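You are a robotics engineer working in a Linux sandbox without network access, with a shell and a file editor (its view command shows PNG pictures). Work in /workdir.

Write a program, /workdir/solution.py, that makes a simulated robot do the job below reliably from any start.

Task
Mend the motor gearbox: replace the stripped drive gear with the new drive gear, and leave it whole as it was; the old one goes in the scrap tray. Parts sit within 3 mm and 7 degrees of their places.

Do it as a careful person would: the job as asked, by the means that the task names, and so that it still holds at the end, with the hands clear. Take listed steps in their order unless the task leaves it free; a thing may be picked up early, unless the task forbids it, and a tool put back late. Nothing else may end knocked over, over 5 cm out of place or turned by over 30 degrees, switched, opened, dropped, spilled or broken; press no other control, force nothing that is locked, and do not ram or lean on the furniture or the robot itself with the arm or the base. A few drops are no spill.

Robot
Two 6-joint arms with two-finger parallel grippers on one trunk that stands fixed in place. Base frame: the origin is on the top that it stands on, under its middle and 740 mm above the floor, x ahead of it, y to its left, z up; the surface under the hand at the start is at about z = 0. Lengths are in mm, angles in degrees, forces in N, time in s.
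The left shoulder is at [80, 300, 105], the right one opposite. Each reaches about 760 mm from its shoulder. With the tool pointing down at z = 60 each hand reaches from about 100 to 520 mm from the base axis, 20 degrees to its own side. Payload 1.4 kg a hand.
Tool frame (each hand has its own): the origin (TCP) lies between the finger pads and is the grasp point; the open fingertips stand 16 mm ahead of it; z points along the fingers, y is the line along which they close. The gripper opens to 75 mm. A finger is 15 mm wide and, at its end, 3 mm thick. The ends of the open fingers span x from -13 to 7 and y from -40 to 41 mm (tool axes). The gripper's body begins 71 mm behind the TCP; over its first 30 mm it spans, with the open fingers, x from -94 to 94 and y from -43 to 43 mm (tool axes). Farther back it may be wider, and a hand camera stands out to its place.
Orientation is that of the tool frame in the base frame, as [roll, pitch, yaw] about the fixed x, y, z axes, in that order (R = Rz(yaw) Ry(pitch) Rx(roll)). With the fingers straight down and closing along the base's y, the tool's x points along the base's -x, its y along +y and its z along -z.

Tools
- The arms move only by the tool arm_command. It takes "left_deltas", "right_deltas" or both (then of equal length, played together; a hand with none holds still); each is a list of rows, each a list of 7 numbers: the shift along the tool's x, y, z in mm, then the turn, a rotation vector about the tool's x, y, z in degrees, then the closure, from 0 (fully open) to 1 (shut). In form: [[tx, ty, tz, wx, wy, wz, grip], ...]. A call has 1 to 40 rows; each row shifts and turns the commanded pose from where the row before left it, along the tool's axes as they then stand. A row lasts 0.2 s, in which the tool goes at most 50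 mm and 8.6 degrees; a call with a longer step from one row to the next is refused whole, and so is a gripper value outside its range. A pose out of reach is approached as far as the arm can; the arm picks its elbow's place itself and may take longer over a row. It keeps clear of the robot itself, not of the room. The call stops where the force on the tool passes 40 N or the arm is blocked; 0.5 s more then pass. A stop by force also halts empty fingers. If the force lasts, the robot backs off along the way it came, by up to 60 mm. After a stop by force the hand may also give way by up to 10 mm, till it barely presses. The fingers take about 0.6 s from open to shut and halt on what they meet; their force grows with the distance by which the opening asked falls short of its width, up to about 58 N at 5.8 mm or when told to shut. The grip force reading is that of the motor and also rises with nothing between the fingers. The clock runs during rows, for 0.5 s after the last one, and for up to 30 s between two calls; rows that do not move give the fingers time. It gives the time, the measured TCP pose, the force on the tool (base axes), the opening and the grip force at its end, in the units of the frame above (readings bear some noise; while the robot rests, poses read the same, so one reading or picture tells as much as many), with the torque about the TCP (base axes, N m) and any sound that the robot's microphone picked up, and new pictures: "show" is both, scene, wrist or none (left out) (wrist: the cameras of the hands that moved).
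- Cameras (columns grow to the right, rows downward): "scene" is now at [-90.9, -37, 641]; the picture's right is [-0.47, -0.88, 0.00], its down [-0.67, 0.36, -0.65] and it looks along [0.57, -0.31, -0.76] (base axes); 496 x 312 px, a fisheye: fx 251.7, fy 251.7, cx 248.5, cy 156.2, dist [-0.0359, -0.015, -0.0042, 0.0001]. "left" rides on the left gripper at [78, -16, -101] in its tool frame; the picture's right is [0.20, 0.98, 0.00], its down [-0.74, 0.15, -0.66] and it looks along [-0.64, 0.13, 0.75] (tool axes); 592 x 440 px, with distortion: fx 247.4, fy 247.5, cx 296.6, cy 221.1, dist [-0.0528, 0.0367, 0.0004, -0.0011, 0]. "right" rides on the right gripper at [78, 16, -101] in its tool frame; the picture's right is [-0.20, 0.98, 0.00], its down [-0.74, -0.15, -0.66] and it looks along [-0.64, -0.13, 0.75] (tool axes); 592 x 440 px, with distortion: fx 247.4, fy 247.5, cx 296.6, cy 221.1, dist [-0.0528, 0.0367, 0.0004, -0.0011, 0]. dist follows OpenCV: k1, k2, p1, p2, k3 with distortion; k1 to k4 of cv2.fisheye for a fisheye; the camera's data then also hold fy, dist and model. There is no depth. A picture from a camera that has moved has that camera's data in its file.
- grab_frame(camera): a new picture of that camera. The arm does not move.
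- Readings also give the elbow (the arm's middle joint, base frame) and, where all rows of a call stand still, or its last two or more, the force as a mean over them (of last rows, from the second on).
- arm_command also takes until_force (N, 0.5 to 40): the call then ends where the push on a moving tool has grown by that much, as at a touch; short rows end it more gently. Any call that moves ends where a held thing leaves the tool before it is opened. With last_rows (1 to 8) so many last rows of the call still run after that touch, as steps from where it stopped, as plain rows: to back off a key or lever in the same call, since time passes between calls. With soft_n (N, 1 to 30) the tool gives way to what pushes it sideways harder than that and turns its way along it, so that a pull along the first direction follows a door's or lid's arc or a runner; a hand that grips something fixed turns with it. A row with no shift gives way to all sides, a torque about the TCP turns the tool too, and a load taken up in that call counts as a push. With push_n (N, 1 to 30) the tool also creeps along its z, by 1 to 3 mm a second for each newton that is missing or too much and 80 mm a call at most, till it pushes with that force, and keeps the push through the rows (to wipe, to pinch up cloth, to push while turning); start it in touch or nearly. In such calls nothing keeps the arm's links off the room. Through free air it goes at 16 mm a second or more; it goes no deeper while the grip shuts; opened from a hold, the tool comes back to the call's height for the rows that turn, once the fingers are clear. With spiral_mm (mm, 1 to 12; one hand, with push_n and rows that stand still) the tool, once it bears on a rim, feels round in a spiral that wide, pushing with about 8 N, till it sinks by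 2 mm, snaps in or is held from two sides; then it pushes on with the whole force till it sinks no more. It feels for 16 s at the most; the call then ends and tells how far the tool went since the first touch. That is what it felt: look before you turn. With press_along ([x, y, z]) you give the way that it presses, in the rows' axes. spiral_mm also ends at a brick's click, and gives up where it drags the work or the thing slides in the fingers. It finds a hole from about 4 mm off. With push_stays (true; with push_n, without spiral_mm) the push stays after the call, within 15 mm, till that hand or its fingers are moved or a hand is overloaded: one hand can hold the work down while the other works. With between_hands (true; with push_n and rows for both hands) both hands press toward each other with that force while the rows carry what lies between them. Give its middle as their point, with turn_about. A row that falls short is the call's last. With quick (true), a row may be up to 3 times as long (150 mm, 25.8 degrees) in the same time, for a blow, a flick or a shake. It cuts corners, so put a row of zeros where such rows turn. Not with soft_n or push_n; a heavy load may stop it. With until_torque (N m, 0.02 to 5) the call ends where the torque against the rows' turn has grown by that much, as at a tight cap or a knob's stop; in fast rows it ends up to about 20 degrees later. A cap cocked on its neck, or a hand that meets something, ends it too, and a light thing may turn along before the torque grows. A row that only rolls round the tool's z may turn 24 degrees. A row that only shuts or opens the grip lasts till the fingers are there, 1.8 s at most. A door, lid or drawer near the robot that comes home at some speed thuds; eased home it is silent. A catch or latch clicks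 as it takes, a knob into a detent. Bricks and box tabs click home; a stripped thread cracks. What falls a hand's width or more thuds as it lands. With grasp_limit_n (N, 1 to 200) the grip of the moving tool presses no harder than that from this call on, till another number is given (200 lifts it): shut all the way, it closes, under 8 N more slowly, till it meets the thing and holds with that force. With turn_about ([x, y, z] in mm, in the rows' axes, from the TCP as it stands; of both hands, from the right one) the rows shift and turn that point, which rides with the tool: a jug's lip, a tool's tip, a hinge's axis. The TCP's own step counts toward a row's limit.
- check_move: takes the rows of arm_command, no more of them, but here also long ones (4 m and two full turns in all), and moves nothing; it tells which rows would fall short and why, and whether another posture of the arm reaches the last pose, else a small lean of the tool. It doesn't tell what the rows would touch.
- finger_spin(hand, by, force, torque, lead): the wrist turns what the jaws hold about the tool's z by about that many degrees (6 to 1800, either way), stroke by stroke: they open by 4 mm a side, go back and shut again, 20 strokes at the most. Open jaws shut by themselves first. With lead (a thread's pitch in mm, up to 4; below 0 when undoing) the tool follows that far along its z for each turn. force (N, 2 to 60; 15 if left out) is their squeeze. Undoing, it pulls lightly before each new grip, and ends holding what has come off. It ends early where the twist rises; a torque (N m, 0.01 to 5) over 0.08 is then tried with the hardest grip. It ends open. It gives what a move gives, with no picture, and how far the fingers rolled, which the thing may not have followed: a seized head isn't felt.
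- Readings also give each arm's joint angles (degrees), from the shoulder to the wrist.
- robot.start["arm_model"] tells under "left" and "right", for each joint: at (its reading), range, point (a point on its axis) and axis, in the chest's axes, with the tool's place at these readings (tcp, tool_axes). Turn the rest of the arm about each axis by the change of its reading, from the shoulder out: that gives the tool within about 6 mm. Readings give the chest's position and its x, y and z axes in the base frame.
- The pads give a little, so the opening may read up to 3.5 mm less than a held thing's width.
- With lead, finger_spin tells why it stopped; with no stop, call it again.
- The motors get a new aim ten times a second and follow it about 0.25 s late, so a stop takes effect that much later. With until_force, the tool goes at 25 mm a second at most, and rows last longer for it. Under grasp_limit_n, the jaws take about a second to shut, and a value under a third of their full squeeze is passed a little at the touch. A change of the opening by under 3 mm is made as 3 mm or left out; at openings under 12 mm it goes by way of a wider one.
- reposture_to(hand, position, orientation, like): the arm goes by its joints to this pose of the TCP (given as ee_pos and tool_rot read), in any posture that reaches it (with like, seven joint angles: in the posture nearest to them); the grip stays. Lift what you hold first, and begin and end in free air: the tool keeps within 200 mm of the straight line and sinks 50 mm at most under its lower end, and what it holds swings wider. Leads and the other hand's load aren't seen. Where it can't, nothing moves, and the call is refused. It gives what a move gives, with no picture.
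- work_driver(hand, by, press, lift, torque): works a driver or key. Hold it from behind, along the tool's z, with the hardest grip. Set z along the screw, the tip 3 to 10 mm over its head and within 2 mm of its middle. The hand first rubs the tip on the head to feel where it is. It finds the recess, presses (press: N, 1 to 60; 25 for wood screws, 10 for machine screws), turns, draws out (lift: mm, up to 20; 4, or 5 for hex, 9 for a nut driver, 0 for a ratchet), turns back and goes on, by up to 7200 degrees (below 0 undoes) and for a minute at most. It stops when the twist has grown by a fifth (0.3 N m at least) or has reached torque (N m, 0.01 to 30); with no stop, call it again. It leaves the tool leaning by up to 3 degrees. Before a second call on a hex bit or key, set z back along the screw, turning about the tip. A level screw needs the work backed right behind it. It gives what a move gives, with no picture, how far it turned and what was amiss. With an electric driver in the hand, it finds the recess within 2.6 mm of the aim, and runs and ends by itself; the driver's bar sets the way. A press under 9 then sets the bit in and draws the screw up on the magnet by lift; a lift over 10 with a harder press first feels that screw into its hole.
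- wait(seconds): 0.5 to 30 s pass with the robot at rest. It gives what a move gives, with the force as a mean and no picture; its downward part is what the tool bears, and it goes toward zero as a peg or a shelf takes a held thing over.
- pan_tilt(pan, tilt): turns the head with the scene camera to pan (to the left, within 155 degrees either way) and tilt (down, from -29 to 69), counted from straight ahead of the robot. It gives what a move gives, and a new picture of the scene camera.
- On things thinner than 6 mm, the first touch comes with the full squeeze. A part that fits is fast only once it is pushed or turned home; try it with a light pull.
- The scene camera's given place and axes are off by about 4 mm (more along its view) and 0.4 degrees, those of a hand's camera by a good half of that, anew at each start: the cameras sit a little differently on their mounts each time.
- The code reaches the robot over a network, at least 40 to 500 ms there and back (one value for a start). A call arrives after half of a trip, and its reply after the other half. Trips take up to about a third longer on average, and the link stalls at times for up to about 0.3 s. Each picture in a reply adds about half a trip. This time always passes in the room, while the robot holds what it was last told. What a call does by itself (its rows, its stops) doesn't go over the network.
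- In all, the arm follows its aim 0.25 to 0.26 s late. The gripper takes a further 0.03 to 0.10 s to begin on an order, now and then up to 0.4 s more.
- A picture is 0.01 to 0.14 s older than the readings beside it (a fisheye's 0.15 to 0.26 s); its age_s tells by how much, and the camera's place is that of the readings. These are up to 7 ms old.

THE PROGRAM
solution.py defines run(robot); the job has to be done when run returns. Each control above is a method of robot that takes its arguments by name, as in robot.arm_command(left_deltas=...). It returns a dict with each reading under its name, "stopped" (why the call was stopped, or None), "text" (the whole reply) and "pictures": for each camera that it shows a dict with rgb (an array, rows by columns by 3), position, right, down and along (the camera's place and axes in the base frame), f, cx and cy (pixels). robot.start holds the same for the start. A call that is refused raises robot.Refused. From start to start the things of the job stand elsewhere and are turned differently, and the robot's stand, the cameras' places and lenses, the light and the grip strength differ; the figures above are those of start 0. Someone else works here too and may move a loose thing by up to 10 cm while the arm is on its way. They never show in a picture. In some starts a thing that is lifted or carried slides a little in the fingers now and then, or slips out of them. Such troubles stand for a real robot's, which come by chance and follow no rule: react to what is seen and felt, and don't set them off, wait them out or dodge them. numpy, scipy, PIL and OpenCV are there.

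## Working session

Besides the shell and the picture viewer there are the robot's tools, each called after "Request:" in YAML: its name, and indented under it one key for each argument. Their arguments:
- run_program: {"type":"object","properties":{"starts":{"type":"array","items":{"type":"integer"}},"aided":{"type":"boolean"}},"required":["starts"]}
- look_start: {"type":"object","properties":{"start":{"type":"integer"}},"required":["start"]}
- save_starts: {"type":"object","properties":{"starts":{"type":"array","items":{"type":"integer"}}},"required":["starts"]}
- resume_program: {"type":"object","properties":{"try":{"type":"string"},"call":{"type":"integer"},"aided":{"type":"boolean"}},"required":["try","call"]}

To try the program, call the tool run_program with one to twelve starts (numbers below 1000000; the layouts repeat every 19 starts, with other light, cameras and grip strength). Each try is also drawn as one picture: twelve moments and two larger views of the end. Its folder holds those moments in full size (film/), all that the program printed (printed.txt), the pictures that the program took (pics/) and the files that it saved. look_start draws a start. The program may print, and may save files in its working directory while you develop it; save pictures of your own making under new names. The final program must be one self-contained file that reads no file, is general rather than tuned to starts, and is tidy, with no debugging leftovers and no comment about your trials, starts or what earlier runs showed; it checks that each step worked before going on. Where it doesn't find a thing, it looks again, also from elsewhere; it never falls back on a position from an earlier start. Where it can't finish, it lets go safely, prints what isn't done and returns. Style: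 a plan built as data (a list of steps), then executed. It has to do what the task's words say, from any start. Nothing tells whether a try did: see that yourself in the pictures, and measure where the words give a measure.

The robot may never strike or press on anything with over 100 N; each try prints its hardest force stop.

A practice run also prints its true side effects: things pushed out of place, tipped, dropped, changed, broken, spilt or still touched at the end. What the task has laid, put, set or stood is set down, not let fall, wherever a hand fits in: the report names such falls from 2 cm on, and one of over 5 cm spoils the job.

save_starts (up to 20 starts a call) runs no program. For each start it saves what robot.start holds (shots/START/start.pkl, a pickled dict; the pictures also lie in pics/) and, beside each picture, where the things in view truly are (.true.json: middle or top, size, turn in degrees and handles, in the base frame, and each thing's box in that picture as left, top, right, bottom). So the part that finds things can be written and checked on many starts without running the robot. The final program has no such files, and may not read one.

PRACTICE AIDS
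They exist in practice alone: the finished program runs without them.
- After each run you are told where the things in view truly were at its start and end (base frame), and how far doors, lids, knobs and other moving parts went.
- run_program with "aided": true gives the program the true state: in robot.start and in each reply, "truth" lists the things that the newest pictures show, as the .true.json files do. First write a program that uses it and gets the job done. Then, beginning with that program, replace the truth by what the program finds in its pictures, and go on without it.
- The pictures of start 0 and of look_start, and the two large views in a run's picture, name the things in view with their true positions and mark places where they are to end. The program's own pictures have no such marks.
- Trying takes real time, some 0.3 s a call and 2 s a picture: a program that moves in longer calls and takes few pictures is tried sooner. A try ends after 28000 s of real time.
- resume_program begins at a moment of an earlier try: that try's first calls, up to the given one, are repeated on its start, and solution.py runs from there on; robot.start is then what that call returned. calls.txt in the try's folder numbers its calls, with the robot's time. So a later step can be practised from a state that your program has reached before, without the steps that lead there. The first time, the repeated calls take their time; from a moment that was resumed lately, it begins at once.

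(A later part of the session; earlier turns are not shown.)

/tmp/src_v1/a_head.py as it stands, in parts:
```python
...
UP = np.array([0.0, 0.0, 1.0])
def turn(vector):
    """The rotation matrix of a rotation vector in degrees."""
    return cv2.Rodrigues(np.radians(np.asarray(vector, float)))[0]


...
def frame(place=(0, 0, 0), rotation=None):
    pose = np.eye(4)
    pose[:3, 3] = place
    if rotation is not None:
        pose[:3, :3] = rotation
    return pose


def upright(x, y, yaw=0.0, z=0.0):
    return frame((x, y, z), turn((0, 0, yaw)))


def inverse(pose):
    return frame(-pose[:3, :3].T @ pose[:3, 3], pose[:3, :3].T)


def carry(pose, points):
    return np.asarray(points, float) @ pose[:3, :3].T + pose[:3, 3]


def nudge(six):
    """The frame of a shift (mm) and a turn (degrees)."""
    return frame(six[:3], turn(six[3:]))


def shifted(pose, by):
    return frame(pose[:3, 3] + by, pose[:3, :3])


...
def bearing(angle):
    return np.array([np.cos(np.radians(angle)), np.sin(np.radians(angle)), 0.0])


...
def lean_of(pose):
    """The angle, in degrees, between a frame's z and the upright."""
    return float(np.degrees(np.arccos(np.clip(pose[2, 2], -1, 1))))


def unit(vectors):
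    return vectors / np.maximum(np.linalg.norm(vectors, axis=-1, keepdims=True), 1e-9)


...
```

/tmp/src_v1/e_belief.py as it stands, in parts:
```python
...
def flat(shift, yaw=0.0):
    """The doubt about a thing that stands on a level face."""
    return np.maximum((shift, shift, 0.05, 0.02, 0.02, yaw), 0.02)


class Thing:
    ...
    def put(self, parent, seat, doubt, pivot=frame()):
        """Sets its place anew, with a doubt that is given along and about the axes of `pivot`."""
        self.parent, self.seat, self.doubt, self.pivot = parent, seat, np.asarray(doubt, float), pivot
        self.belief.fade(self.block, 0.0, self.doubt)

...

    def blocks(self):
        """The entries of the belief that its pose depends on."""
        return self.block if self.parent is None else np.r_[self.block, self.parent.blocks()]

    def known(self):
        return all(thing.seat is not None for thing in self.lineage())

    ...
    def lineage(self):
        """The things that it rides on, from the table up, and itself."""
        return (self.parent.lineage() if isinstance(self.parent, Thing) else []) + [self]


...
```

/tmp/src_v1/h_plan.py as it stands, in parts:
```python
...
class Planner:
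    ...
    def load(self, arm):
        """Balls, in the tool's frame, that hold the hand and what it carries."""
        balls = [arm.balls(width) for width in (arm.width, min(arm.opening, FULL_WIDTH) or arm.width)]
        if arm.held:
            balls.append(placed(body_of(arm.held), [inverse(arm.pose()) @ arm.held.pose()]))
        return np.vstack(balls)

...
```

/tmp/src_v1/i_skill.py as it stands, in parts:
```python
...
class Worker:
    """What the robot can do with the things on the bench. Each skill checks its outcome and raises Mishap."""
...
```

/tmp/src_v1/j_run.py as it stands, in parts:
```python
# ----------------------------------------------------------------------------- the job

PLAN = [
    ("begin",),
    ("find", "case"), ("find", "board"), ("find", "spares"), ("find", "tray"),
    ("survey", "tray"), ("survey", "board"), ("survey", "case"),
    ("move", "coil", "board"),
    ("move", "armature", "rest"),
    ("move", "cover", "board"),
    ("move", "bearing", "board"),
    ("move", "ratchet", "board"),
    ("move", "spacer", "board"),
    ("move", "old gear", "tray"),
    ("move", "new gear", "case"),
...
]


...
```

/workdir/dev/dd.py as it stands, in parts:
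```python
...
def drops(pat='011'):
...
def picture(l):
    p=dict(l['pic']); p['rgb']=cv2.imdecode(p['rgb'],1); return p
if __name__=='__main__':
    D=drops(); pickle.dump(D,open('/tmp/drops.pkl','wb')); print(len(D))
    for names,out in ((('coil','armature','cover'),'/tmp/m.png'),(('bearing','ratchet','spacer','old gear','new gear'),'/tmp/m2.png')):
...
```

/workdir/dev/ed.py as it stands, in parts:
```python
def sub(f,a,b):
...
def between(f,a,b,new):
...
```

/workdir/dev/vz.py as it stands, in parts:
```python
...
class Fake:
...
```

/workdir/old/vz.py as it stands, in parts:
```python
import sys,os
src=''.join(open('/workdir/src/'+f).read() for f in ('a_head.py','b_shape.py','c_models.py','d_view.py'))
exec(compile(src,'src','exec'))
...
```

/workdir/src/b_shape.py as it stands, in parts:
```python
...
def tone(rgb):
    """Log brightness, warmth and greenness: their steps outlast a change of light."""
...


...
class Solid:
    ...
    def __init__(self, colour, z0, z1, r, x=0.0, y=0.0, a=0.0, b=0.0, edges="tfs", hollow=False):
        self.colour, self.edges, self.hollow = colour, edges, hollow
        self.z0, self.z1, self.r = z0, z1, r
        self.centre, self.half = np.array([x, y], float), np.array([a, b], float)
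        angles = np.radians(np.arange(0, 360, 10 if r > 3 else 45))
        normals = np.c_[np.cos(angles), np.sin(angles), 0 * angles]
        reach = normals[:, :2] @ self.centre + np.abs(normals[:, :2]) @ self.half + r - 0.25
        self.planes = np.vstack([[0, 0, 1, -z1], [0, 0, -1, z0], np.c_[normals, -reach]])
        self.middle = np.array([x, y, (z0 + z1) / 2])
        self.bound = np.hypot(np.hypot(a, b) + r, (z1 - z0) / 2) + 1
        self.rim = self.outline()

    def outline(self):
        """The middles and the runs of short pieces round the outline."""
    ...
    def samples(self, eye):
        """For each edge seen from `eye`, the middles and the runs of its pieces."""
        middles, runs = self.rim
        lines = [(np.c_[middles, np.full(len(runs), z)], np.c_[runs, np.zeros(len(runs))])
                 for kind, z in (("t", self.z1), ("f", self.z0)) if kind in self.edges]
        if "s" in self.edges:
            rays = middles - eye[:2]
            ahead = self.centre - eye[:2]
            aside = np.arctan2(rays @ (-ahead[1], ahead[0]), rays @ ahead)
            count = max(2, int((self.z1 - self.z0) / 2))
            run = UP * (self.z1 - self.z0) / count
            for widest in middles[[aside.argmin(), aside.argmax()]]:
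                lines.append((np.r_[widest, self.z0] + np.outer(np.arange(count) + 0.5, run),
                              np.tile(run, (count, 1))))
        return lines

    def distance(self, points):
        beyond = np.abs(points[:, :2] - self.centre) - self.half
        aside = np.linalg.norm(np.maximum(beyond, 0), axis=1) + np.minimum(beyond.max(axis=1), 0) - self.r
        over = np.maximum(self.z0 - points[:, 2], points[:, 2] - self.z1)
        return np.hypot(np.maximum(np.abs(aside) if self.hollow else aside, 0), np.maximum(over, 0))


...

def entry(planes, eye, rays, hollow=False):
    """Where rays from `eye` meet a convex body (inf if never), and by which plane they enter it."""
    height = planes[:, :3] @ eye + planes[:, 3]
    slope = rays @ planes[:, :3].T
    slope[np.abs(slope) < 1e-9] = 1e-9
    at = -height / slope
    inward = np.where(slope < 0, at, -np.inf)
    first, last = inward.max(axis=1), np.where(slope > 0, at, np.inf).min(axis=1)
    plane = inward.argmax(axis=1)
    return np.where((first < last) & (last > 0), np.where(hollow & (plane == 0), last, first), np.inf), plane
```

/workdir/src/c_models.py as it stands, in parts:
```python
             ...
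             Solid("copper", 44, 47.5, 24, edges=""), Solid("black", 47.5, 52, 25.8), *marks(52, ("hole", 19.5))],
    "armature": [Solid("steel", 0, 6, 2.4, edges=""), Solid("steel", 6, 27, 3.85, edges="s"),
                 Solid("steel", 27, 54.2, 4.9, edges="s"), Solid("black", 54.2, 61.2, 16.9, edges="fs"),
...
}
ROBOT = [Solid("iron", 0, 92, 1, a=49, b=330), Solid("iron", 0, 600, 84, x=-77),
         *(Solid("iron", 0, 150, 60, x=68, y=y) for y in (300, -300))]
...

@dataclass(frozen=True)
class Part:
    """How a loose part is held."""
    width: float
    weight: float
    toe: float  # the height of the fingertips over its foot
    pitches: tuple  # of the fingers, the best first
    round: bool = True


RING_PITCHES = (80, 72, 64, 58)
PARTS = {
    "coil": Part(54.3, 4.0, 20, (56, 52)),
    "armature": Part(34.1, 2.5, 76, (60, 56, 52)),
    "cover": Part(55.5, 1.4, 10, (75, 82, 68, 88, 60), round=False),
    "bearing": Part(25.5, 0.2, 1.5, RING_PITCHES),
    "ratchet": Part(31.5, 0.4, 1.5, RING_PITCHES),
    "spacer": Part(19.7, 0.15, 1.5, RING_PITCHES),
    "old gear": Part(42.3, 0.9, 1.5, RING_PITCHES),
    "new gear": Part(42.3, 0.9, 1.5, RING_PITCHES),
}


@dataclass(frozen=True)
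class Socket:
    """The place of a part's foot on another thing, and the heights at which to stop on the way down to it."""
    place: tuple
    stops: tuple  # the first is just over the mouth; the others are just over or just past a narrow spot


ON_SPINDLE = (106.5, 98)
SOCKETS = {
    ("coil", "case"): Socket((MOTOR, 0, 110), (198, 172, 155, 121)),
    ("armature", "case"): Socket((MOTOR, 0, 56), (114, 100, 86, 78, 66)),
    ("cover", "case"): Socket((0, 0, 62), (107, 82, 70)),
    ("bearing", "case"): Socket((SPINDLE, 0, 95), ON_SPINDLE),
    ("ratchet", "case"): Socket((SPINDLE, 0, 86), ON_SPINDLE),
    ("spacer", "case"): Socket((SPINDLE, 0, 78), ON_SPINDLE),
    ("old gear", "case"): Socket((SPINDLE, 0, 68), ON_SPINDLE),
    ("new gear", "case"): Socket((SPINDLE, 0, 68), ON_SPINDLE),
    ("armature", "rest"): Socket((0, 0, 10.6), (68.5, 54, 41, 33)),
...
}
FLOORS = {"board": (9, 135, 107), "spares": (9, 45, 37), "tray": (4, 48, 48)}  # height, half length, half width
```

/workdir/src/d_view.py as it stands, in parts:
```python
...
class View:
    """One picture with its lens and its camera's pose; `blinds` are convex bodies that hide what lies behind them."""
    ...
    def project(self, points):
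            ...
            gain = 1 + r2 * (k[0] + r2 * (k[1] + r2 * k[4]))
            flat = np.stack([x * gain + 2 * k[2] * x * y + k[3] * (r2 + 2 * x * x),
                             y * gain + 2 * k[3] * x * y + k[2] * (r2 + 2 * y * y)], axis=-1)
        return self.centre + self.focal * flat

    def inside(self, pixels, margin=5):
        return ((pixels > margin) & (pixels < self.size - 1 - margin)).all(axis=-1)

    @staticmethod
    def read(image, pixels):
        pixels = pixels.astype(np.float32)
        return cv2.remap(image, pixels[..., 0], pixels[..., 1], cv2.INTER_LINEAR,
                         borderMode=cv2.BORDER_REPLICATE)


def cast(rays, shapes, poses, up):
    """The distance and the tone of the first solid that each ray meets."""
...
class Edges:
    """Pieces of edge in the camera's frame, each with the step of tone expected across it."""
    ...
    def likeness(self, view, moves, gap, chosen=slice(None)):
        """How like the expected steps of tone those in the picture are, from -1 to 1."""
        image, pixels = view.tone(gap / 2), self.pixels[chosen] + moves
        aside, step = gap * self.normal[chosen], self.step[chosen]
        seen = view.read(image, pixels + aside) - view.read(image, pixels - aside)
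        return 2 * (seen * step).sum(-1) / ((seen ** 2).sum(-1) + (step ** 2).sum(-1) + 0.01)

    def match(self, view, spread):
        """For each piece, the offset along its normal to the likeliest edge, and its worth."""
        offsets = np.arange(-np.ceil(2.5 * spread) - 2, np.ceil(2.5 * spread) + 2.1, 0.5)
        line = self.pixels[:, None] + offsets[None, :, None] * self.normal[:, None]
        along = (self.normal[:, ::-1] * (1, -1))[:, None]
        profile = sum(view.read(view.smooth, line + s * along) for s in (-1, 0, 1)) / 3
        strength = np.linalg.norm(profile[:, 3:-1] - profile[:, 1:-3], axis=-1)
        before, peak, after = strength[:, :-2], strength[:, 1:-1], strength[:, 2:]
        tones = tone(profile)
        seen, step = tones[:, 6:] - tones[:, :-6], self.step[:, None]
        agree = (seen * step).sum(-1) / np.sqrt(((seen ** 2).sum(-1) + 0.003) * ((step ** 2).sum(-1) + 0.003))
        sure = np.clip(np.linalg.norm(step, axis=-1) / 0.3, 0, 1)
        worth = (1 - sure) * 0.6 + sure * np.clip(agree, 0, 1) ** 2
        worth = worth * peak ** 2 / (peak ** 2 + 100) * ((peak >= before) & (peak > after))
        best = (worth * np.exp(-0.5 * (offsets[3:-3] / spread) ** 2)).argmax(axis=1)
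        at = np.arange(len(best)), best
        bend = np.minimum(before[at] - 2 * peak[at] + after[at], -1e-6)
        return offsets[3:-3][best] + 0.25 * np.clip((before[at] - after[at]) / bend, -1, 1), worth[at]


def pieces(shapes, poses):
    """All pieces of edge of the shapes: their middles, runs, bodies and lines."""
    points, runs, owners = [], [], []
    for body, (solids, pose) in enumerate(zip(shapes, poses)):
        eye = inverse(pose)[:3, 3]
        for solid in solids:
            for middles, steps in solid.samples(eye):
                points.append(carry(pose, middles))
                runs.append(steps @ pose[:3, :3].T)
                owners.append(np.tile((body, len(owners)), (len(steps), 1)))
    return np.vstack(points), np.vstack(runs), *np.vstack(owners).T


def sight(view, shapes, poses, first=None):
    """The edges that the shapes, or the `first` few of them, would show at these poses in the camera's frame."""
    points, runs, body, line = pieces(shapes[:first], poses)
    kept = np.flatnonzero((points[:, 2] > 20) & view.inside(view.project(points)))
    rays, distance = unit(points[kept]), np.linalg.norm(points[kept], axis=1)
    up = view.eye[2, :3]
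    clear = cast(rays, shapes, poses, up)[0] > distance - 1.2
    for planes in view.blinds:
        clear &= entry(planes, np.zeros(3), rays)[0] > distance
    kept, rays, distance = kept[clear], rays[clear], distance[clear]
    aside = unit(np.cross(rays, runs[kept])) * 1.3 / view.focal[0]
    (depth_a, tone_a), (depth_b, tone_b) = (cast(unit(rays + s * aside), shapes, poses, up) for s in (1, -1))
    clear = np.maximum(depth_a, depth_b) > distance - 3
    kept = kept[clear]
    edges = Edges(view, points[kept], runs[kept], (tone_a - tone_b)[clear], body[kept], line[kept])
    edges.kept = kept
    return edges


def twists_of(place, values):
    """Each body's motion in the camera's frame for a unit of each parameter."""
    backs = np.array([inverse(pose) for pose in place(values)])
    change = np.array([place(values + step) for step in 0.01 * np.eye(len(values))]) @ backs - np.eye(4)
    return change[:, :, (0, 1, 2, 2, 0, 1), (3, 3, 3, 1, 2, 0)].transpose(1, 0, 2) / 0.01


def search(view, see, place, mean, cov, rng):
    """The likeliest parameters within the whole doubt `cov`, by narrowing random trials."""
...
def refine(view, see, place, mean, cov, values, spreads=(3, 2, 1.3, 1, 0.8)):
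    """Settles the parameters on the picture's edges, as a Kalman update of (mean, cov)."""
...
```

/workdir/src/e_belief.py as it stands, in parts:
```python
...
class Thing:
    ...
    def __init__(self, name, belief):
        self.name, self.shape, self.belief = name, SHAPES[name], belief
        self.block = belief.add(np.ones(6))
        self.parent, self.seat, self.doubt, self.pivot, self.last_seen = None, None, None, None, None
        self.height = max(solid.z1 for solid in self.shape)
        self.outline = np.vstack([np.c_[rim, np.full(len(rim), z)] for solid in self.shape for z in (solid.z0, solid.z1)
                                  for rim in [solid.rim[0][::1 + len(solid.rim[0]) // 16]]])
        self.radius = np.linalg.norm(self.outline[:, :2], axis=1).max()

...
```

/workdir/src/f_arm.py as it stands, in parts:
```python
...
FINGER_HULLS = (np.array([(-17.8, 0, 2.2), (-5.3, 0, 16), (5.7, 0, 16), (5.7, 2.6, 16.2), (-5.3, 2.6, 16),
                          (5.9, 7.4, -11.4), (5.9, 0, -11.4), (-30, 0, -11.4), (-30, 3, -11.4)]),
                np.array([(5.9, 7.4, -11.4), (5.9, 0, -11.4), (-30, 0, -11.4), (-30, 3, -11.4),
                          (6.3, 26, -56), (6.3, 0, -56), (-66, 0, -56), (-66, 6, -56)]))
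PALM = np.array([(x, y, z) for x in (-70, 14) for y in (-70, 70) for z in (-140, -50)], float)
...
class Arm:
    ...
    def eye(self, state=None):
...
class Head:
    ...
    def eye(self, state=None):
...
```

```bash
cd /workdir/dev; export OMP_NUM_THREADS=1; mv ../src/j_run.py ../src/k_run.py; mv ../src/i_skill.py ../src/j_skill.py; mv ../src/h_plan.py ../src/i_plan.py; python - <<'E'
from ed import *
between('c_models.py','''@dataclass(frozen=True)
class Part:''','''@dataclass(frozen=True)
class Socket''','''@dataclass(frozen=True)
class Stance:
    """A way in which a part rests on a level face, and how it is gripped then."""
    width: float
    toe: float  # the height of the fingertips over that face
    pitches: tuple  # of the fingers, the best first
    period: int = 0  # the turn about the upright after which it looks the same; nought if it is round
    tipped: tuple = (0, 0, 0)  # its turn from upright
    foot: tuple = (0, 0, 0)  # the point of it that lies on that face, under the middle of the grip

    def pose(self):
        return frame(rotation=turn(self.tipped)) @ frame(-np.array(self.foot))


RING_PITCHES, FALLEN_PITCHES = (80, 72, 64, 58, 88), (75, 60, 90, 50)


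def lying(width, level, period=180):
    """The stance of a round part on its side, gripped at this level of its axis."""
    return Stance(width, width / 2 - 7, FALLEN_PITCHES, period, (0, 90, 0), (width / 2, 0, level))


def ring(width, height):
    return Stance(width, height - 5.5, RING_PITCHES), lying(width, height / 2)


STANCES = {  # the first of each is upright
    "coil": (Stance(54.3, 20, (56, 52)), lying(54.3, 20)),
    "armature": (Stance(34.1, 76, (60, 56, 52)), lying(34.1, 78, 360)),
    "cover": (Stance(55.5, 10, (75, 82, 68, 88, 60), 360),
              Stance(55.5, 27, FALLEN_PITCHES, 180, (180, 0, 0), (0, 0, 47.5)),
              *(Stance(47.5, 34, FALLEN_PITCHES, 360, (90 * side, 0, 0), (0, -28.1 * side, 23.75)) for side in (1, -1))),
    "bearing": ring(25.5, 8.2),
    "ratchet": (*ring(31.5, 7.5), Stance(31.5, 2, RING_PITCHES, 0, (180, 0, 0), (0, 0, 7.5))),
    "spacer": ring(19.7, 7.2),
    "old gear": ring(42.3, 7.5),
    "new gear": ring(42.3, 7.5),
}
WEIGHTS = {"coil": 4.0, "armature": 2.5, "cover": 1.4, "bearing": 0.2, "ratchet": 0.4, "spacer": 0.15,
           "old gear": 0.9, "new gear": 0.9}
PARTS = STANCES


''')
sub('c_models.py','''FLOORS = {"board": (9, 135, 107), "spares": (9, 45, 37), "tray": (4, 48, 48)}  # height, half length, half width
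''','''FLOORS = {"board": (9, 135, 107), "spares": (9, 45, 37), "tray": (4, 48, 48),  # height, half length, half width
          "case": (14.8, 66, 55)}
''')
E
cat > ../src/h_search.py <<'E'
# ----------------------------------------------------------------------------- the search for a missing thing

TILE = 56  # pixels within which a thing's look is taken to stay the same
FAR = 900  # mm beyond which nothing is made out


@dataclass
class Lead:
    """A pose that a missing thing may have, with what the pictures say of it."""
    pose: np.ndarray
    shown: np.ndarray  # for each picture, the pixels of edge that it should show
    found: np.ndarray  # and the share of them that it bears out

    def score(self):
        return np.sqrt(self.shown) @ (self.found - 0.35)


class Search:
    """Goes through the pictures taken since a thing went missing, and keeps the best leads."""

    def __init__(self, bench, thing):
        self.bench, self.thing, self.views, self.leads = bench, thing, [], []
        riders = [other for other in bench.things.values() if thing in other.lineage()[:-1] and other.seat is not None]
        self.shapes = [other.shape for other in [thing, *riders]]
        self.seats = [np.eye(4), *(other.seat_on(thing) for other in riders)]
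        self.middle = frame(UP * thing.height / 2)
        spin = 15 if thing.name == "cover" else 0.02
        self.doubt = (6, 6, 6, 15, 15, spin) if thing.name in STANCES else flat(8, 6)

    def attitudes(self):
        """The poses, a few degrees apart, in which the thing's middle may be over a point of a level face."""
        if self.thing.name not in STANCES:
            return [upright(0, 0, yaw) for yaw in range(0, 90 if self.thing.name == "tray" else 360, 10)]
        poses = []
        for stance in STANCES[self.thing.name]:
            poses += [upright(0, 0, yaw) @ stance.pose() for yaw in range(0, stance.period or 1, 15)]
            if not stance.period and self.thing.height < 20:
                poses += [frame(UP * self.thing.radius * np.sin(np.radians(lean)), turn(lean * bearing(yaw))) @ stance.pose()
                          for lean, step in ((28, 60), (56, 36)) for yaw in range(0, 360, step)]
        return [shifted(pose, (pose @ self.middle)[:3, 3] * (-1, -1, 0)) for pose in poses]

    def grounds(self):
        """Points all over each face that the thing may rest on, with the thing to which that face belongs."""
        (x0, x1), (y0, y1) = TABLE
        points = np.stack(np.meshgrid(np.arange(x0, x1, 2.0), np.arange(y0, y1, 2.0), [0.0]), axis=-1).reshape(-1, 3)
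        free = np.ones(len(points), bool)
        faces = [*FLOORS.items(), ("case", (64, 45, 32))] if self.thing.name in STANCES else []
        for name, (height, *half) in faces:
            floor = self.bench.things[name]
            if floor.known():
                on = (np.abs(carry(inverse(floor.pose()), points)[:, :2]) < half).all(axis=1)
                free &= ~on
                yield floor, points[on] + UP * height
        yield None, points[free]

    def strangeness(self, view):
        """Running sums of the picture's edge pixels that no known thing accounts for."""
        image = view.tone(1.0)
        slope = np.sqrt(sum(cv2.Sobel(image, cv2.CV_32F, *order, scale=1 / 8) ** 2 for order in ((1, 0), (0, 1))).sum(axis=-1))
        strange = (slope > 0.02).astype(np.uint8)
        if view.scene:
            for pixel in sight(view, *zip(*view.scene)).pixels:
                cv2.circle(strange, tuple(int(value) for value in pixel + 0.5), 3, 0, -1)
        return cv2.integral(strange)

    def guesses(self, view):
        """The poses at which a picture looks most like the thing."""
        back, sums, attitudes, guesses = inverse(view.eye), self.strangeness(view), self.attitudes(), []
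        size = min(self.thing.radius, 40)
        for floor, points in self.grounds():
            local = carry(back, points + UP * min(size, self.thing.height / 2))
            pixels, distance = view.project(local), np.linalg.norm(local, axis=1)
            kept = np.flatnonzero((local[:, 2] > 0.3 * distance) & (distance < FAR) & view.inside(pixels))
            radius = size * view.focal[0] / distance[kept, None]
            gaps = np.clip(radius / 6, 2, 5).round()
            low, high = (np.clip(pixels[kept] + side * (radius + 2), 0, view.size).astype(int).T for side in (-1, 1))
            count = sums[high[1], high[0]] - sums[low[1], high[0]] - sums[high[1], low[0]] + sums[low[1], low[0]]
            chosen = count > 4 * radius[:, 0]
            for planes in view.blinds:
                chosen &= np.isinf(entry(planes, np.zeros(3), local[kept])[0])
            kept, gaps = kept[chosen], gaps[chosen]
            single = np.unique(np.c_[pixels[kept] // (0.8 * gaps), gaps], axis=0, return_index=True)[1]
            kept, gaps = kept[single], gaps[single]
            tiles = np.unique(pixels[kept] // TILE, axis=0, return_inverse=True)[1].ravel()
            under = [(floor.shape, back @ floor.pose())] if floor else []
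            for tile in set(tiles):
                spots, gap = points[kept[tiles == tile]], np.median(gaps[tiles == tile]).round()
                guesses.append(max((self.best_spot(view, under, attitude, spots, gap) for attitude in attitudes),
                                   key=lambda guess: guess[0]))
        return [pose for _, pose in sorted(guesses, key=lambda guess: -guess[0])[:8]]

    def best_spot(self, view, under, attitude, spots, gap):
        """Of some spots near one another, the one at which the picture is most like the thing in this attitude."""
        back, centre = inverse(view.eye), spots.mean(axis=0)
        edges = self.see(view, under, back @ shifted(attitude, centre))
        weight = edges.length * np.clip(np.linalg.norm(edges.step, axis=1), 0, 0.5)
        if weight.sum() < 4:
            return -1.0, attitude
        chosen = self.bench.rng.choice(len(weight), 80, p=weight / weight.sum())
        moves = edges.slopes[chosen] @ (back[:3, :3] @ (spots - centre).T)
        scores = edges.likeness(view, moves.transpose(2, 0, 1), gap, chosen).mean(axis=1)
        return scores.max() * min(weight.sum(), 60) ** 0.25, shifted(attitude, spots[scores.argmax()])

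    def see(self, view, scene, pose):
        bodies = [(shape, pose @ seat) for shape, seat in zip(self.shapes, self.seats)] + scene
        edges = sight(view, *zip(*bodies), len(self.shapes))
        edges.body[:] = 0
        return edges

    def judge(self, pose):
        """Fits the thing, from near a pose, to the nearest pictures that have it in view."""
        point, results = carry(pose @ self.middle, (0, 0, 0)), []
        places = {view: carry(inverse(view.eye), point) for view in self.views}
        views = sorted((view for view, place in places.items() if place[2] > 30 and view.inside(view.project(place), 0)),
                       key=lambda view: np.linalg.norm(places[view]))
        mean, cov = np.zeros(6), np.diag(np.square(self.doubt))

        def moved(values):
            return pose @ self.middle @ nudge(values) @ inverse(self.middle)

        for view in views[:4]:
            def place(values):
                return [inverse(view.eye) @ moved(values)]

            def see(poses):
                return self.see(view, view.scene, poses[0])

            fit = refine(view, see, place, mean, cov, search(view, see, place, mean, cov, self.bench.rng))
            results.append((fit.shown[0], fit.found[0]))
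            mean, cov = fit.values, 2 * fit.cov + np.diag(np.minimum(self.doubt, 1.5) ** 2)
        return Lead(moved(mean), *np.reshape(results, (-1, 2)).T)

    def twins(self, pose):
        """The poses in which the thing looks much the same."""
        turns = {"cover": 180 * np.eye(3), "ratchet": [(180, 0, 0)]}.get(self.thing.name, [])
        return [pose @ self.middle @ frame(rotation=turn(by)) @ inverse(self.middle) for by in turns]

    def add(self, view, hints=()):
        self.views.append(view)
        leads = [self.judge(pose) for pose in [*hints, *(lead.pose for lead in self.leads), *self.guesses(view)]]
        if leads:
            leads += [self.judge(pose) for pose in self.twins(max(leads, key=Lead.score).pose)]
        self.leads = []
        for lead in sorted(leads, key=Lead.score, reverse=True):
            if all(np.linalg.norm(((lead.pose - other.pose) @ self.middle)[:3, 3]) > 15 for other in self.leads):
                self.leads.append(lead)
        del self.leads[4:]


E
python - <<'E'
from ed import *
sub('c_models.py','ROBOT = [','TABLE = (0, 640), (-480, 700)  # the part of it, along x and y, on which things are looked for\nROBOT = [')
sub('e_belief.py','''    def blocks(self):
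        """The entries''','''    def seat_on(self, carrier):
        """Its pose in the frame of a thing that it rides on."""
        local = self.seat @ self.pivot @ nudge(self.belief.mean[self.block]) @ inverse(self.pivot)
        return local if self.parent is carrier else self.parent.seat_on(carrier) @ local

    def blocks(self):
        """The entries''')
E
cat > fs.py <<'E'
# offline test of the search on the recorded drops
from dd import *
D=pickle.load(open('/tmp/drops.pkl','rb'))
W=Worker(Fake(0)); B=W.bench
def setup(l,name):
    for k,t in B.things.items():
        if k in l['things'] and k!=name: t.put(None,l['things'][k][0],flat(1))
        else: t.put(None,None,flat(1))
def mkview(l):
    p=picture(l); bl=[]
    if l['side']!='scene':
        back=inverse(l['mount']); hulls=[(h+(0,l['width']/2,0))*(1,s,1) for h in FINGER_HULLS for s in (1,-1)]
        bl=[ConvexHull(carry(back,h)).equations-(0,0,0,1.2) for h in [*hulls,PALM]]
    v=View(p,l['eye'],bl); back=inverse(v.eye); v.pic=p
    v.scene=[(t.shape,back@t.pose()) for t in B.known() for pts in [carry(back@t.pose(),t.outline)] if (v.inside(v.project(pts),-30)&(pts[:,2]>20)).any()]
    return v
def tilt_err(name,pose,t):
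    a=lean_of(pose); return min(abs(a-t),abs(180-a-t)) if name not in('cover','ratchet','armature') else abs(a-t)
if __name__=='__main__':
  sel=sys.argv[1]; res={}
  for i,d in enumerate(D):
    if not eval(sel,dict(i=i,name=d['name'],start=d['start'])): continue
    name=d['name']; setup(d['looks'][-1],name); S=Search(B,B.things[name]); t0=time.time(); tr=np.array(d['truth']['centre']); hist=''
    def off(l): return np.linalg.norm((l.pose@S.middle)[:3,3]-tr)
    for l in d['looks'][1:]:
        S.add(mkview(l)); r=[k for k,x in enumerate(S.leads) if off(x)<9]; hist+=str(r[0]) if r else '-'
    f=lambda l:'%.1f %s%s'%(l.score(),l.found.round(2),l.shown.astype(int))
    good=[x for x in S.leads if off(x)<9]; bad=[x for x in S.leads if off(x)>=9]
    print(i,d['start'],name,tr,d['truth']['tilt'],hist,'%.0fs'%(time.time()-t0),'TRUE %.1f/%.0f %s'%(off(good[0]),tilt_err(name,good[0].pose,d['truth']['tilt']),f(good[0])) if good else 'MISS','| false',(bad[0].pose@S.middle)[:3,3].round() if bad else '',f(bad[0]) if bad else '',flush=True)
E
(timeout 560 python fs.py 'i<24 and i%2==0' > /tmp/a.txt 2>&1 &  timeout 560 python fs.py 'i<24 and i%2==1' > /tmp/b.txt 2>&1; wait); sort -n /tmp/a.txt /tmp/b.txt
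```

```text
0 0 coil [52. 60. 27.] 90 ----- 64s MISS | false [500.   8.  27.] 1.6 [0.37 0.   0.47][430   0 117]
1 0 armature [402. 339.  18.] 90 00000 95s TRUE 2.4/0 28.3 [0.86 0.82 0.79 0.94][346 262 267  43] | false [477. 225.  42.] 1.1 [0.46 0.23 0.38 0.56][191 155 157  12]
2 0 cover [447. 384.  28.] 90 -3100 155s TRUE 1.6/0 13.6 [0.71 0.64 0.67 0.66][113  81 109 143] | false [489.  74.  21.] 3.8 [0.7  0.31 0.   0.42][117  49   0  22]
3 0 bearing [446.  89.   4.] 180 -0000 85s TRUE 1.5/3 11.6 [0.96 0.69 0.   0.  ][178 103   0   0] | false [339. 339.  40.] 8.3 [0.64 0.51 0.   0.81][158  81   0  50]
4 0 ratchet [426. 328.  16.] 90 ----- 105s MISS | false [255. 271.  13.] 5.1 [0.69 0.   0.34][235   0  35]
5 0 spacer [337. 260.   4.] 0 10000 59s TRUE 1.2/2 19.5 [0.87 0.85 0.89 1.  ][121 123 120  11] | false [340. 495.  20.] 5.7 [0.8  0.   0.   0.84][62  0  0 17]
6 0 old gear [289. -58.  11.] 162 00000 71s TRUE 2.0/1 16.4 [0.45 0.58 0.83 0.94][313 279 211  39] | false [290. 405.  29.] 6.2 [1.   0.36][89 34]
7 1 coil [274. 493.  35.] 0 00000 60s TRUE 1.3/2 13.8 [0.57 0.56 0.5  0.42][446 486 490 222] | false [ 325. -482.   32.] 1.7 [0.51][103]
8 1 armature [375. 213.  18.] 90 --000 91s TRUE 1.2/0 14.7 [0.66 0.63 0.77][362 257 107] | false [603. 348.  78.] -0.8 [0.3 0.  0.  0. ][223   0   0   0]
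9 1 cover [603. 504.  28.] 90 ----- 167s MISS | false [598. 514.  21.] 6.2 [0.39 0.63 0.72 0.5 ][226  52  28 117]
```

```bash
cd /workdir/dev; export OMP_NUM_THREADS=1; python -m cProfile -s cumtime fs.py 'i==5' 2>&1 | head -45 | cut -c1-150; cat > t.py <<'E'
from fs import *
ims=[]
for i in (1,3,5,6):
    d=D[i]; setup(d['looks'][-1],d['name']); S=Search(B,B.things[d['name']])
    for l in (d['looks'][1],d['looks'][3],d['looks'][-1]):
        v=mkview(l); s=S.strangeness(v); m=np.diff(np.diff(s,axis=0),axis=1)>0
        im=v.pic['rgb'][:,:,::-1].copy(); im[m]=(im[m]*0.4+(150,0,150)).astype(np.uint8); ims.append(im if l['side']=='scene' else im[::-1,::-1])
tile(ims,3,'/tmp/m.png')
E
python t.py
```

```text
5 0 spacer [337. 260.   4.] 0 00000 86s TRUE 1.3/3 19.2 [0.88 0.83 0.86 1.  ][121 123 121  12] | false [354. 296.   8.] 9.8 [1. 1. 1. 0.][32 28 16  0]
         19424083 function calls (19257968 primitive calls) in 87.173 seconds

   Ordered by: cumulative time

   ncalls  tottime  percall  cumtime  percall filename:lineno(function)
    385/1    0.009    0.000   87.185   87.185 {built-in method builtins.exec}
        1    0.016    0.016   87.185   87.185 fs.py:1(<module>)
        5    0.009    0.002   85.898   17.180 src:1201(add)
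        5    0.178    0.036   60.619   12.124 src:1129(guesses)
251255/99788    0.177    0.000   58.581    0.001 {built-in method builtins.max}
     8910    0.108    0.000   58.495    0.007 src:1151(<genexpr>)
     8613    1.955    0.000   58.387    0.007 src:1155(best_spot)
     9809    0.224    0.000   48.714    0.005 src:1167(see)
     9814    1.403    0.000   48.591    0.005 src:449(sight)
     8862    6.208    0.001   27.482    0.003 src:409(likeness)
    29442    7.274    0.000   26.670    0.001 src:373(cast)
       56    0.012    0.000   25.267    0.451 src:1173(judge)
      142    1.151    0.008   20.410    0.144 src:475(search)
   501099   17.470    0.000   17.470    0.000 {method 'reduce' of 'numpy.ufunc' objects}
    29442    0.194    0.000   16.865    0.001 src:460(<genexpr>)
   159378    9.797    0.000   15.203    0.000 src:210(entry)
    56431    0.123    0.000   12.528    0.000 {method 'sum' of 'numpy.ndarray' objects}
    56431    0.053    0.000   12.405    0.000 _methods.py:49(_sum)
    19344    0.134    0.000    8.933    0.000 src:366(read)
     1196    0.007    0.000    8.250    0.007 src:1188(see)
     9814    0.691    0.000    7.621    0.001 src:436(pieces)
    19344    7.488    0.000    7.488    0.000 {remap}
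   214588    4.514    0.000    6.139    0.000 _index_tricks_impl.py:344(__getitem__)
      142    0.113    0.001    4.814    0.034 src:515(refine)
    29548    1.150    0.000    4.784    0.000 src:171(samples)
     9814    0.658    0.000    4.550    0.000 src:394(__init__)
    49309    2.184    0.000    4.242    0.000 src:349(project)
       56    0.007    0.000    2.422    0.043 __init__.py:1(<module>)
   167838    0.176    0.000    2.344    0.000 {method 'max' of 'numpy.ndarray' objects}
   167858    0.107    0.000    2.168    0.000 _methods.py:41(_amax)
   463773    0.482    0.000    2.165    0.000 fromnumeric.py:51(_wrapfunc)
   159378    0.151    0.000    2.149    0.000 {method 'min' of 'numpy.ndarray' objects}
   248794    0.604    0.000    2.099    0.000 numeric.py:680(flatnonzero)
   214405    0.511    0.000    2.046    0.000 fromnumeric.py:2241(clip)
   159398    0.090    0.000    1.998    0.000 _methods.py:45(_amin)
   108146    1.094    0.000    1.975    0.000 _shape_base_impl.py:1211(tile)
    92321    0.859    0.000    1.709    0.000 src:38(inverse)
    79838    0.718    0.000    1.462    0.000 _linalg.py:2623(norm)
    49072    0.468    0.000    1.421    0.000 src:92(unit)
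```

View /tmp/m.png

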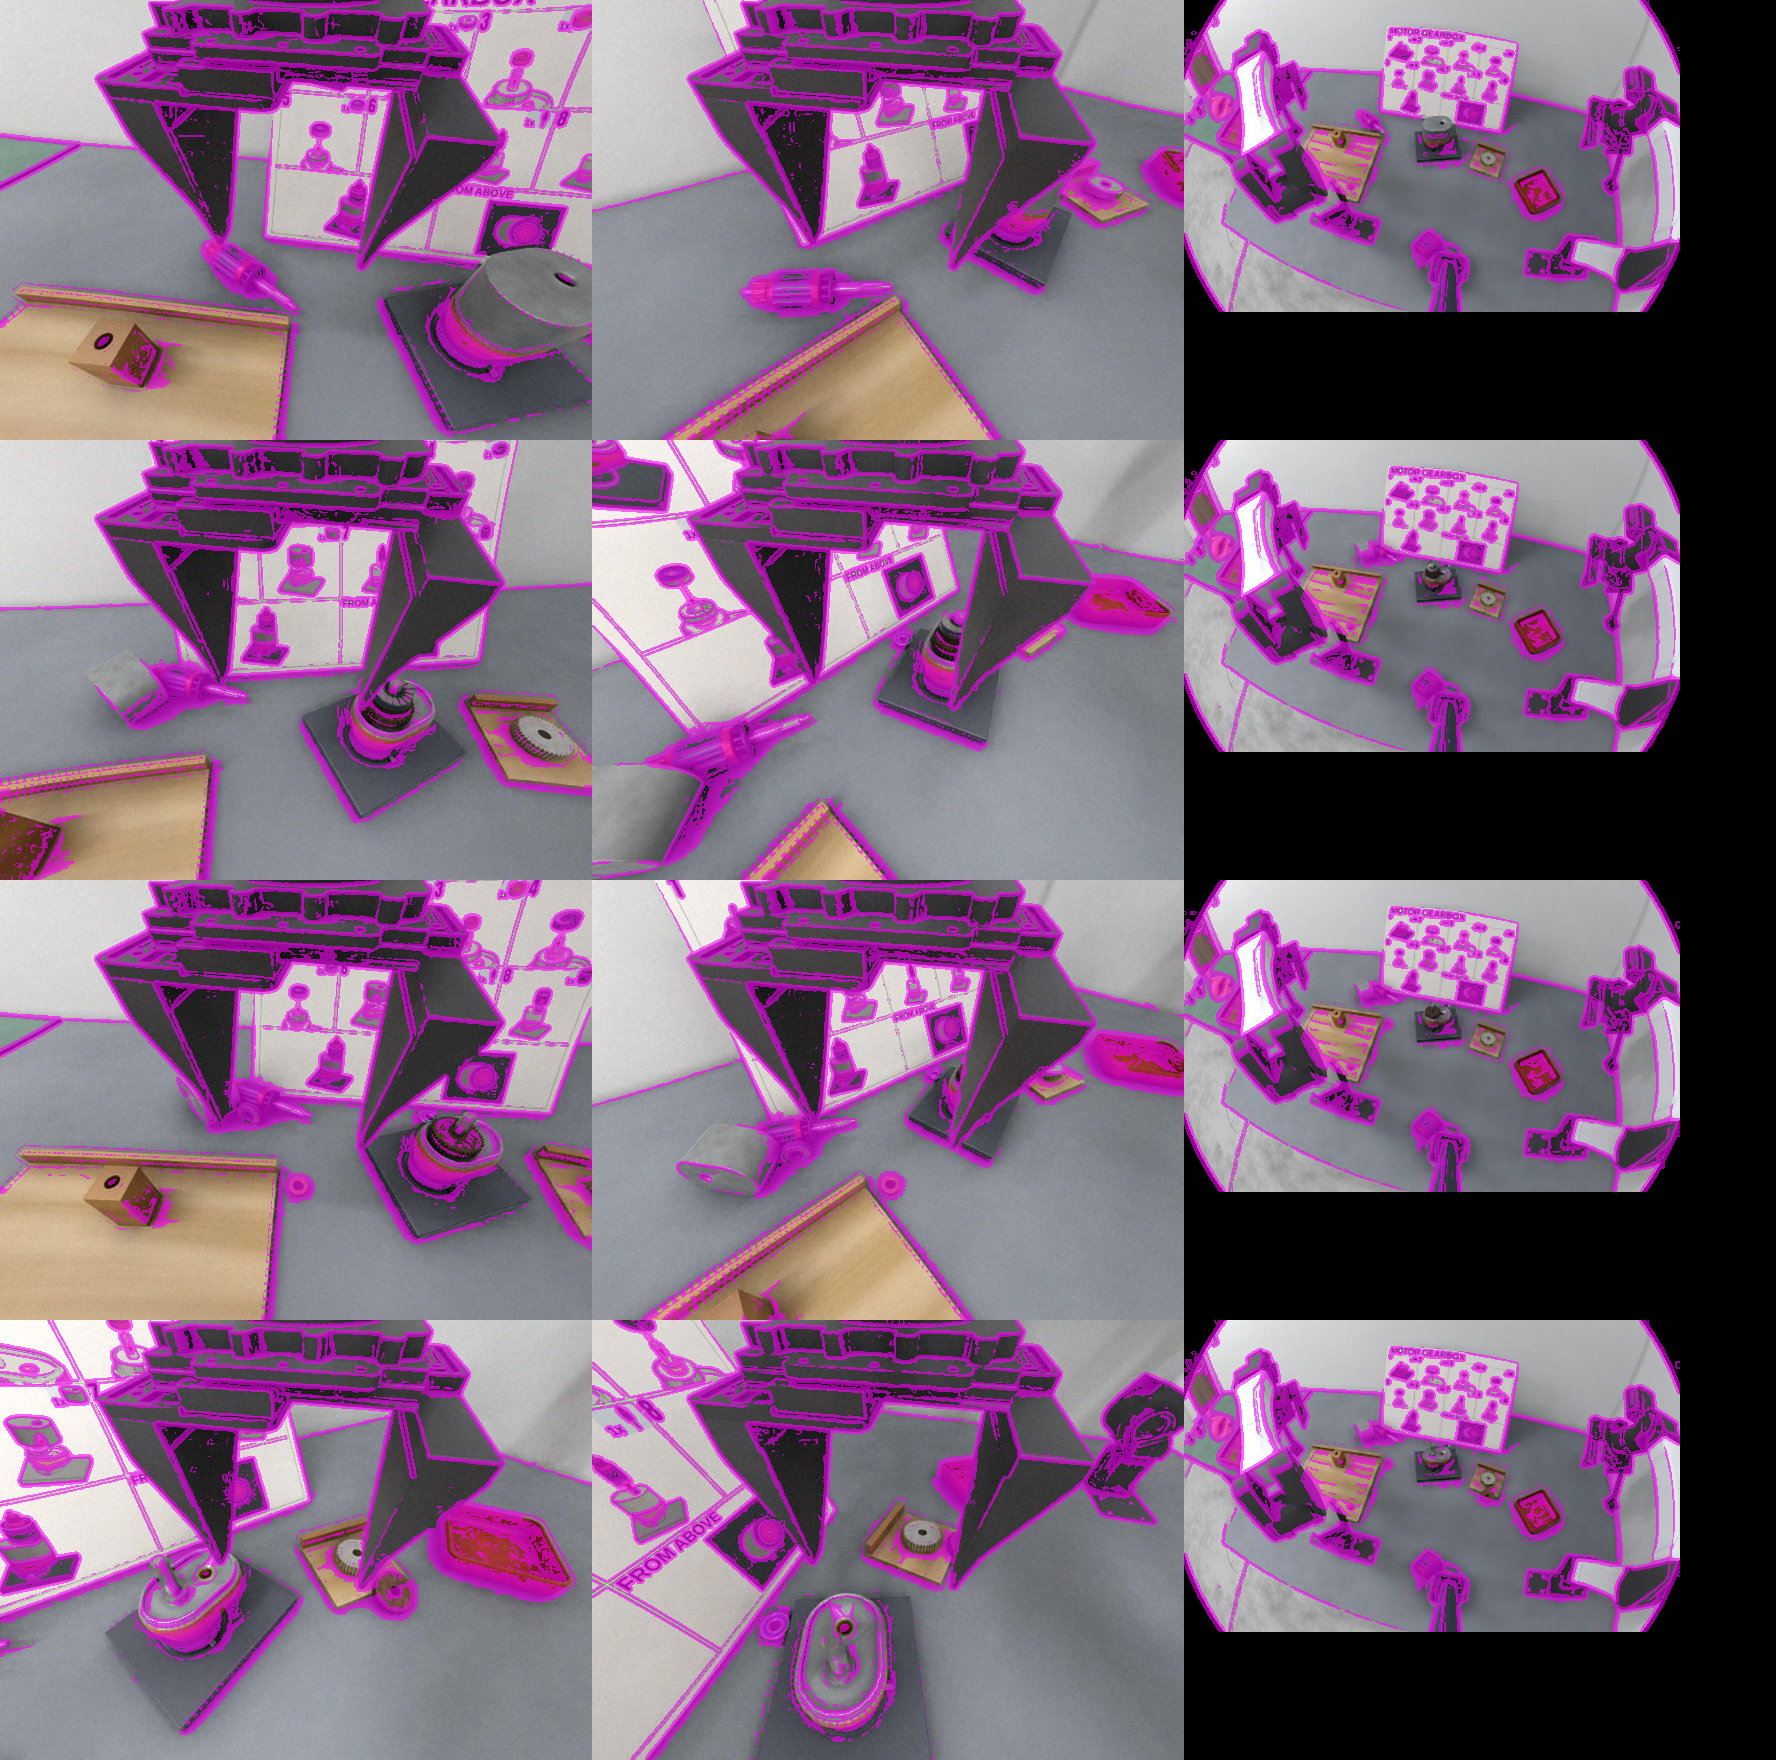

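```bash
cd /workdir/dev; export OMP_NUM_THREADS=1; python - <<'E'
from ed import *
between('d_view.py','''        return 2 * (seen * step).sum(-1) / (''','''
    def match''','''        return 2 * dot(seen, step) / (dot(seen, seen) + dot(step, step) + 0.01)
''')
sub('d_view.py','''agree = (seen * step).sum(-1) / np.sqrt(((seen ** 2).sum(-1) + 0.003) * ((step ** 2).sum(-1) + 0.003))''','''agree = dot(seen, step) / np.sqrt((dot(seen, seen) + 0.003) * (dot(step, step) + 0.003))''')
sub('d_view.py','''        image, pixels = view.tone(gap / 2), self.pixels[chosen] + moves
        aside, step = gap * self.normal[chosen], self.step[chosen]
''','''        image, pixels = view.tone(gap / 2), (self.pixels[chosen] + moves).astype(np.float32)
        aside, step = (gap * self.normal[chosen]).astype(np.float32), self.step[chosen].astype(np.float32)
''')
sub('d_view.py','''        pixels = pixels.astype(np.float32)
        return cv2.remap(image, pixels[..., 0], pixels[..., 1], cv2.INTER_LINEAR,
                         borderMode=cv2.BORDER_REPLICATE)''','''        return cv2.remap(image, np.ascontiguousarray(pixels, np.float32), None, cv2.INTER_LINEAR,
                         borderMode=cv2.BORDER_REPLICATE)''')
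sub('a_head.py','''def unit(vectors):''','''def dot(vectors, others):
    return np.einsum("...i,...i", vectors, others)


def unit(vectors):''')
between('d_view.py','''    rays, distance = unit(points[kept])''','''def twists_of''','''    rays, distance = unit(points[kept]), np.linalg.norm(points[kept], axis=1)
    aside = unit(np.cross(rays, runs[kept])) * 1.3 / view.focal[0]
    depths, tones = cast(unit(np.vstack([rays, rays + aside, rays - aside])), shapes, poses, view.eye[2, :3])
    depths, tones = depths.reshape(3, -1), tones.reshape(3, -1, 3)
    clear = (depths[0] > distance - 1.2) & (depths[1:].max(axis=0) > distance - 3) & ~view.hides(points[kept])
    kept = kept[clear]
    return Edges(view, points[kept], runs[kept], (tones[1] - tones[2])[clear], body[kept], line[kept])


''')
sub('d_view.py','''    @staticmethod
    def read''','''    def hides(self, points):
        """Which of these points in the camera's frame lie behind a blind?"""
        hidden = np.zeros(len(points), bool)
        for planes in self.blinds:
            hidden |= entry(planes, np.zeros(3), points)[0] < 1
        return hidden

    @staticmethod
    def read''')
between('b_shape.py','def entry(',None,'''def entry(planes, eye, rays, hollow=False):
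    """Where rays from `eye` meet a convex body (inf if never), and by which plane they enter it."""
    slope = planes[:, :3] @ rays.T + 1e-12
    at = -(planes[:, :3] @ eye + planes[:, 3])[:, None] / slope
    inward = np.where(slope < 0, at, -np.inf)
    first, last = inward.max(axis=0), np.where(slope > 0, at, np.inf).min(axis=0)
    plane = inward.argmax(axis=0)
    return np.where((first < last) & (last > 0), np.where(hollow & (plane == 0), last, first), np.inf), plane


''')
sub('b_shape.py','''        self.rim = self.outline()
''','''        self.rim, runs = self.outline()
        self.lines = [(np.c_[self.rim, np.full(len(runs), z)], np.c_[runs, np.zeros(len(runs))])
                      for kind, z in (("t", z1), ("f", z0)) if kind in edges]
''')
between('b_shape.py','''        middles, runs = self.rim
''','''    def distance''','''        if "s" not in self.edges:
            return self.lines
        rays, ahead = self.rim - eye[:2], self.centre - eye[:2]
        aside = np.arctan2(rays @ (-ahead[1], ahead[0]), rays @ ahead)
        count = max(2, int((self.z1 - self.z0) / 2))
        runs = np.tile(UP * (self.z1 - self.z0) / count, (count, 1))
        return self.lines + [((*widest, self.z0) + runs.cumsum(axis=0) - runs / 2, runs)
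                             for widest in self.rim[[aside.argmin(), aside.argmax()]]]

''')
sub('e_belief.py','solid.rim[0][::1 + len(solid.rim[0]) // 16]','solid.rim[::1 + len(solid.rim) // 16]')
between('d_view.py','''    points, runs, owners = [], [], []''','''def sight''','''    points, runs, bodies = [], [], []
    for body, (solids, pose) in enumerate(zip(shapes, poses)):
        eye = inverse(pose)[:3, 3]
        for solid in solids:
            for middles, steps in solid.samples(eye):
                points.append(carry(pose, middles))
                runs.append(steps @ pose[:3, :3].T)
                bodies.append(body)
    lines = np.repeat(np.arange(len(runs)), [len(steps) for steps in runs])
    return np.vstack(points), np.vstack(runs), np.array(bodies)[lines], lines


''')
between('h_search.py','    def strangeness','    def best_spot','''    def guesses(self, view):
        """The poses at which a picture looks most like the thing."""
        back, attitudes, guesses = inverse(view.eye), self.attitudes(), []
        size = min(self.thing.radius, 40)
        for floor, points in self.grounds():
            local = carry(back, points + UP * min(size, self.thing.height / 2))
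            pixels, distance = view.project(local), np.linalg.norm(local, axis=1)
            gaps = np.clip(size * view.focal[0] / distance / 6, 2, 5).round()
            kept = np.flatnonzero((local[:, 2] > 0.3 * distance) & (distance < 1.9 * view.eye[2, 3]) & view.inside(pixels))
            kept = kept[np.unique(pixels[kept] // (0.8 * gaps[kept, None]) @ (1, 1000), return_index=True)[1]]
            kept = kept[~view.hides(local[kept])]
            tiles = pixels[kept] // TILE @ (1, 1000)
            under = [(floor.shape, back @ floor.pose())] if floor else []
            for tile in set(tiles):
                spots, gap = points[kept[tiles == tile]], np.median(gaps[kept[tiles == tile]]).round()
                guesses.append(max((self.best_spot(view, under, attitude, spots, gap) for attitude in attitudes),
                                   key=lambda guess: guess[0]))
        return [pose for _, pose in sorted(guesses, key=lambda guess: -guess[0])[:8]]

''')
sub('h_search.py','''TILE = 56  # pixels within which a thing's look is taken to stay the same
FAR = 900  # mm beyond which nothing is made out
''','''TILE = 80  # pixels within which a thing's look is taken to stay the same
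''')
between('h_search.py','''        poses = []
        for stance''','''    def grounds''','''        poses, step = [], 15 if self.thing.height > 100 else 30
        for stance in STANCES[self.thing.name]:
            poses += [upright(0, 0, yaw) @ stance.pose() for yaw in range(0, stance.period or 1, step)]
            if not stance.period and self.thing.height < 20:
                poses += [frame(UP * 0.7 * self.thing.radius, turn(42 * bearing(yaw))) @ stance.pose()
                          for yaw in range(0, 360, 60)]
        return [shifted(pose, (pose @ self.middle)[:3, 3] * (-1, -1, 0)) for pose in poses]

''')
sub('c_models.py','''Stance(55.5, 10, (75, 82, 68, 88, 60), 360)''','''Stance(55.5, 10, (75, 82, 68, 88, 60), 180)''')
sub('c_models.py','''Stance(47.5, 34, FALLEN_PITCHES, 360,''','''Stance(47.5, 34, FALLEN_PITCHES, 180,''')
sub('h_search.py','''    def twins(''','''    def plausible(self, pose):
        """Does the thing at this pose rest on something, and not sink into it?"""
        points = carry(pose, self.thing.outline)
        gaps = [points[:, 2].min()]
        for other in self.bench.known():
            local = carry(inverse(other.pose()), points)
            gaps += [solid.distance(local).min() for solid in other.shape]
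        return -5 < gaps[0] and -4.5 < min(gaps) < 7

    def twins(''')
sub('b_shape.py','''        return np.hypot(np.maximum(np.abs(aside) if self.hollow else aside, 0), np.maximum(over, 0))''','''        aside = np.abs(aside) if self.hollow else aside
        return np.hypot(np.maximum(aside, 0), np.maximum(over, 0)) + np.minimum(np.maximum(aside, over), 0)''')
sub('h_search.py','''            if all(np.linalg.norm(((lead''','''            if self.plausible(lead.pose) and all(np.linalg.norm(((lead''')
E
python -m cProfile -s tottime fs.py 'i==5' 2>&1 | head -25 | cut -c1-150
```

```text
5 0 spacer [337. 260.   4.] 0 00000 30s TRUE 1.3/3 19.8 [0.88 0.87 0.88 1.  ][121 123 120  12] | false [336. 526.  23.] 6.3 [0.75 0.   0.   0.84][89  
         4952743 function calls (4919279 primitive calls) in 30.647 seconds

   Ordered by: internal time

   ncalls  tottime  percall  cumtime  percall filename:lineno(function)
     8123    4.901    0.001    4.901    0.001 {remap}
    15965    4.050    0.000    4.050    0.000 {built-in method numpy._core._multiarray_umath.c_einsum}
     3289    3.262    0.001   13.514    0.004 src:415(likeness)
    35760    2.483    0.000    3.449    0.000 src:212(entry)
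     4038    1.491    0.000    5.352    0.001 src:379(cast)
      138    1.145    0.008   11.295    0.082 src:476(search)
   138532    1.062    0.000    1.062    0.000 {method 'reduce' of 'numpy.ufunc' objects}
    20430    0.786    0.000    1.525    0.000 src:349(project)
     2847    0.694    0.000   15.226    0.005 src:1138(best_spot)
    23904    0.680    0.000    0.680    0.000 {method 'astype' of 'numpy.ndarray' objects}
    43098    0.515    0.000    0.515    0.000 {method 'argmax' of 'numpy.ndarray' objects}
     8123    0.458    0.000    0.458    0.000 {built-in method numpy.ascontiguousarray}
    18432    0.442    0.000    0.584    0.000 _index_tricks_impl.py:344(__getitem__)
     4038    0.436    0.000   11.138    0.003 src:456(sight)
    12114    0.307    0.000    0.528    0.000 src:177(samples)
    25018    0.294    0.000    0.304    0.000 src:42(carry)
    33571    0.266    0.000    0.505    0.000 src:38(inverse)
    59182    0.252    0.000    0.252    0.000 _methods.py:98(_clip)
    30927    0.245    0.000    0.543    0.000 _linalg.py:2623(norm)
```

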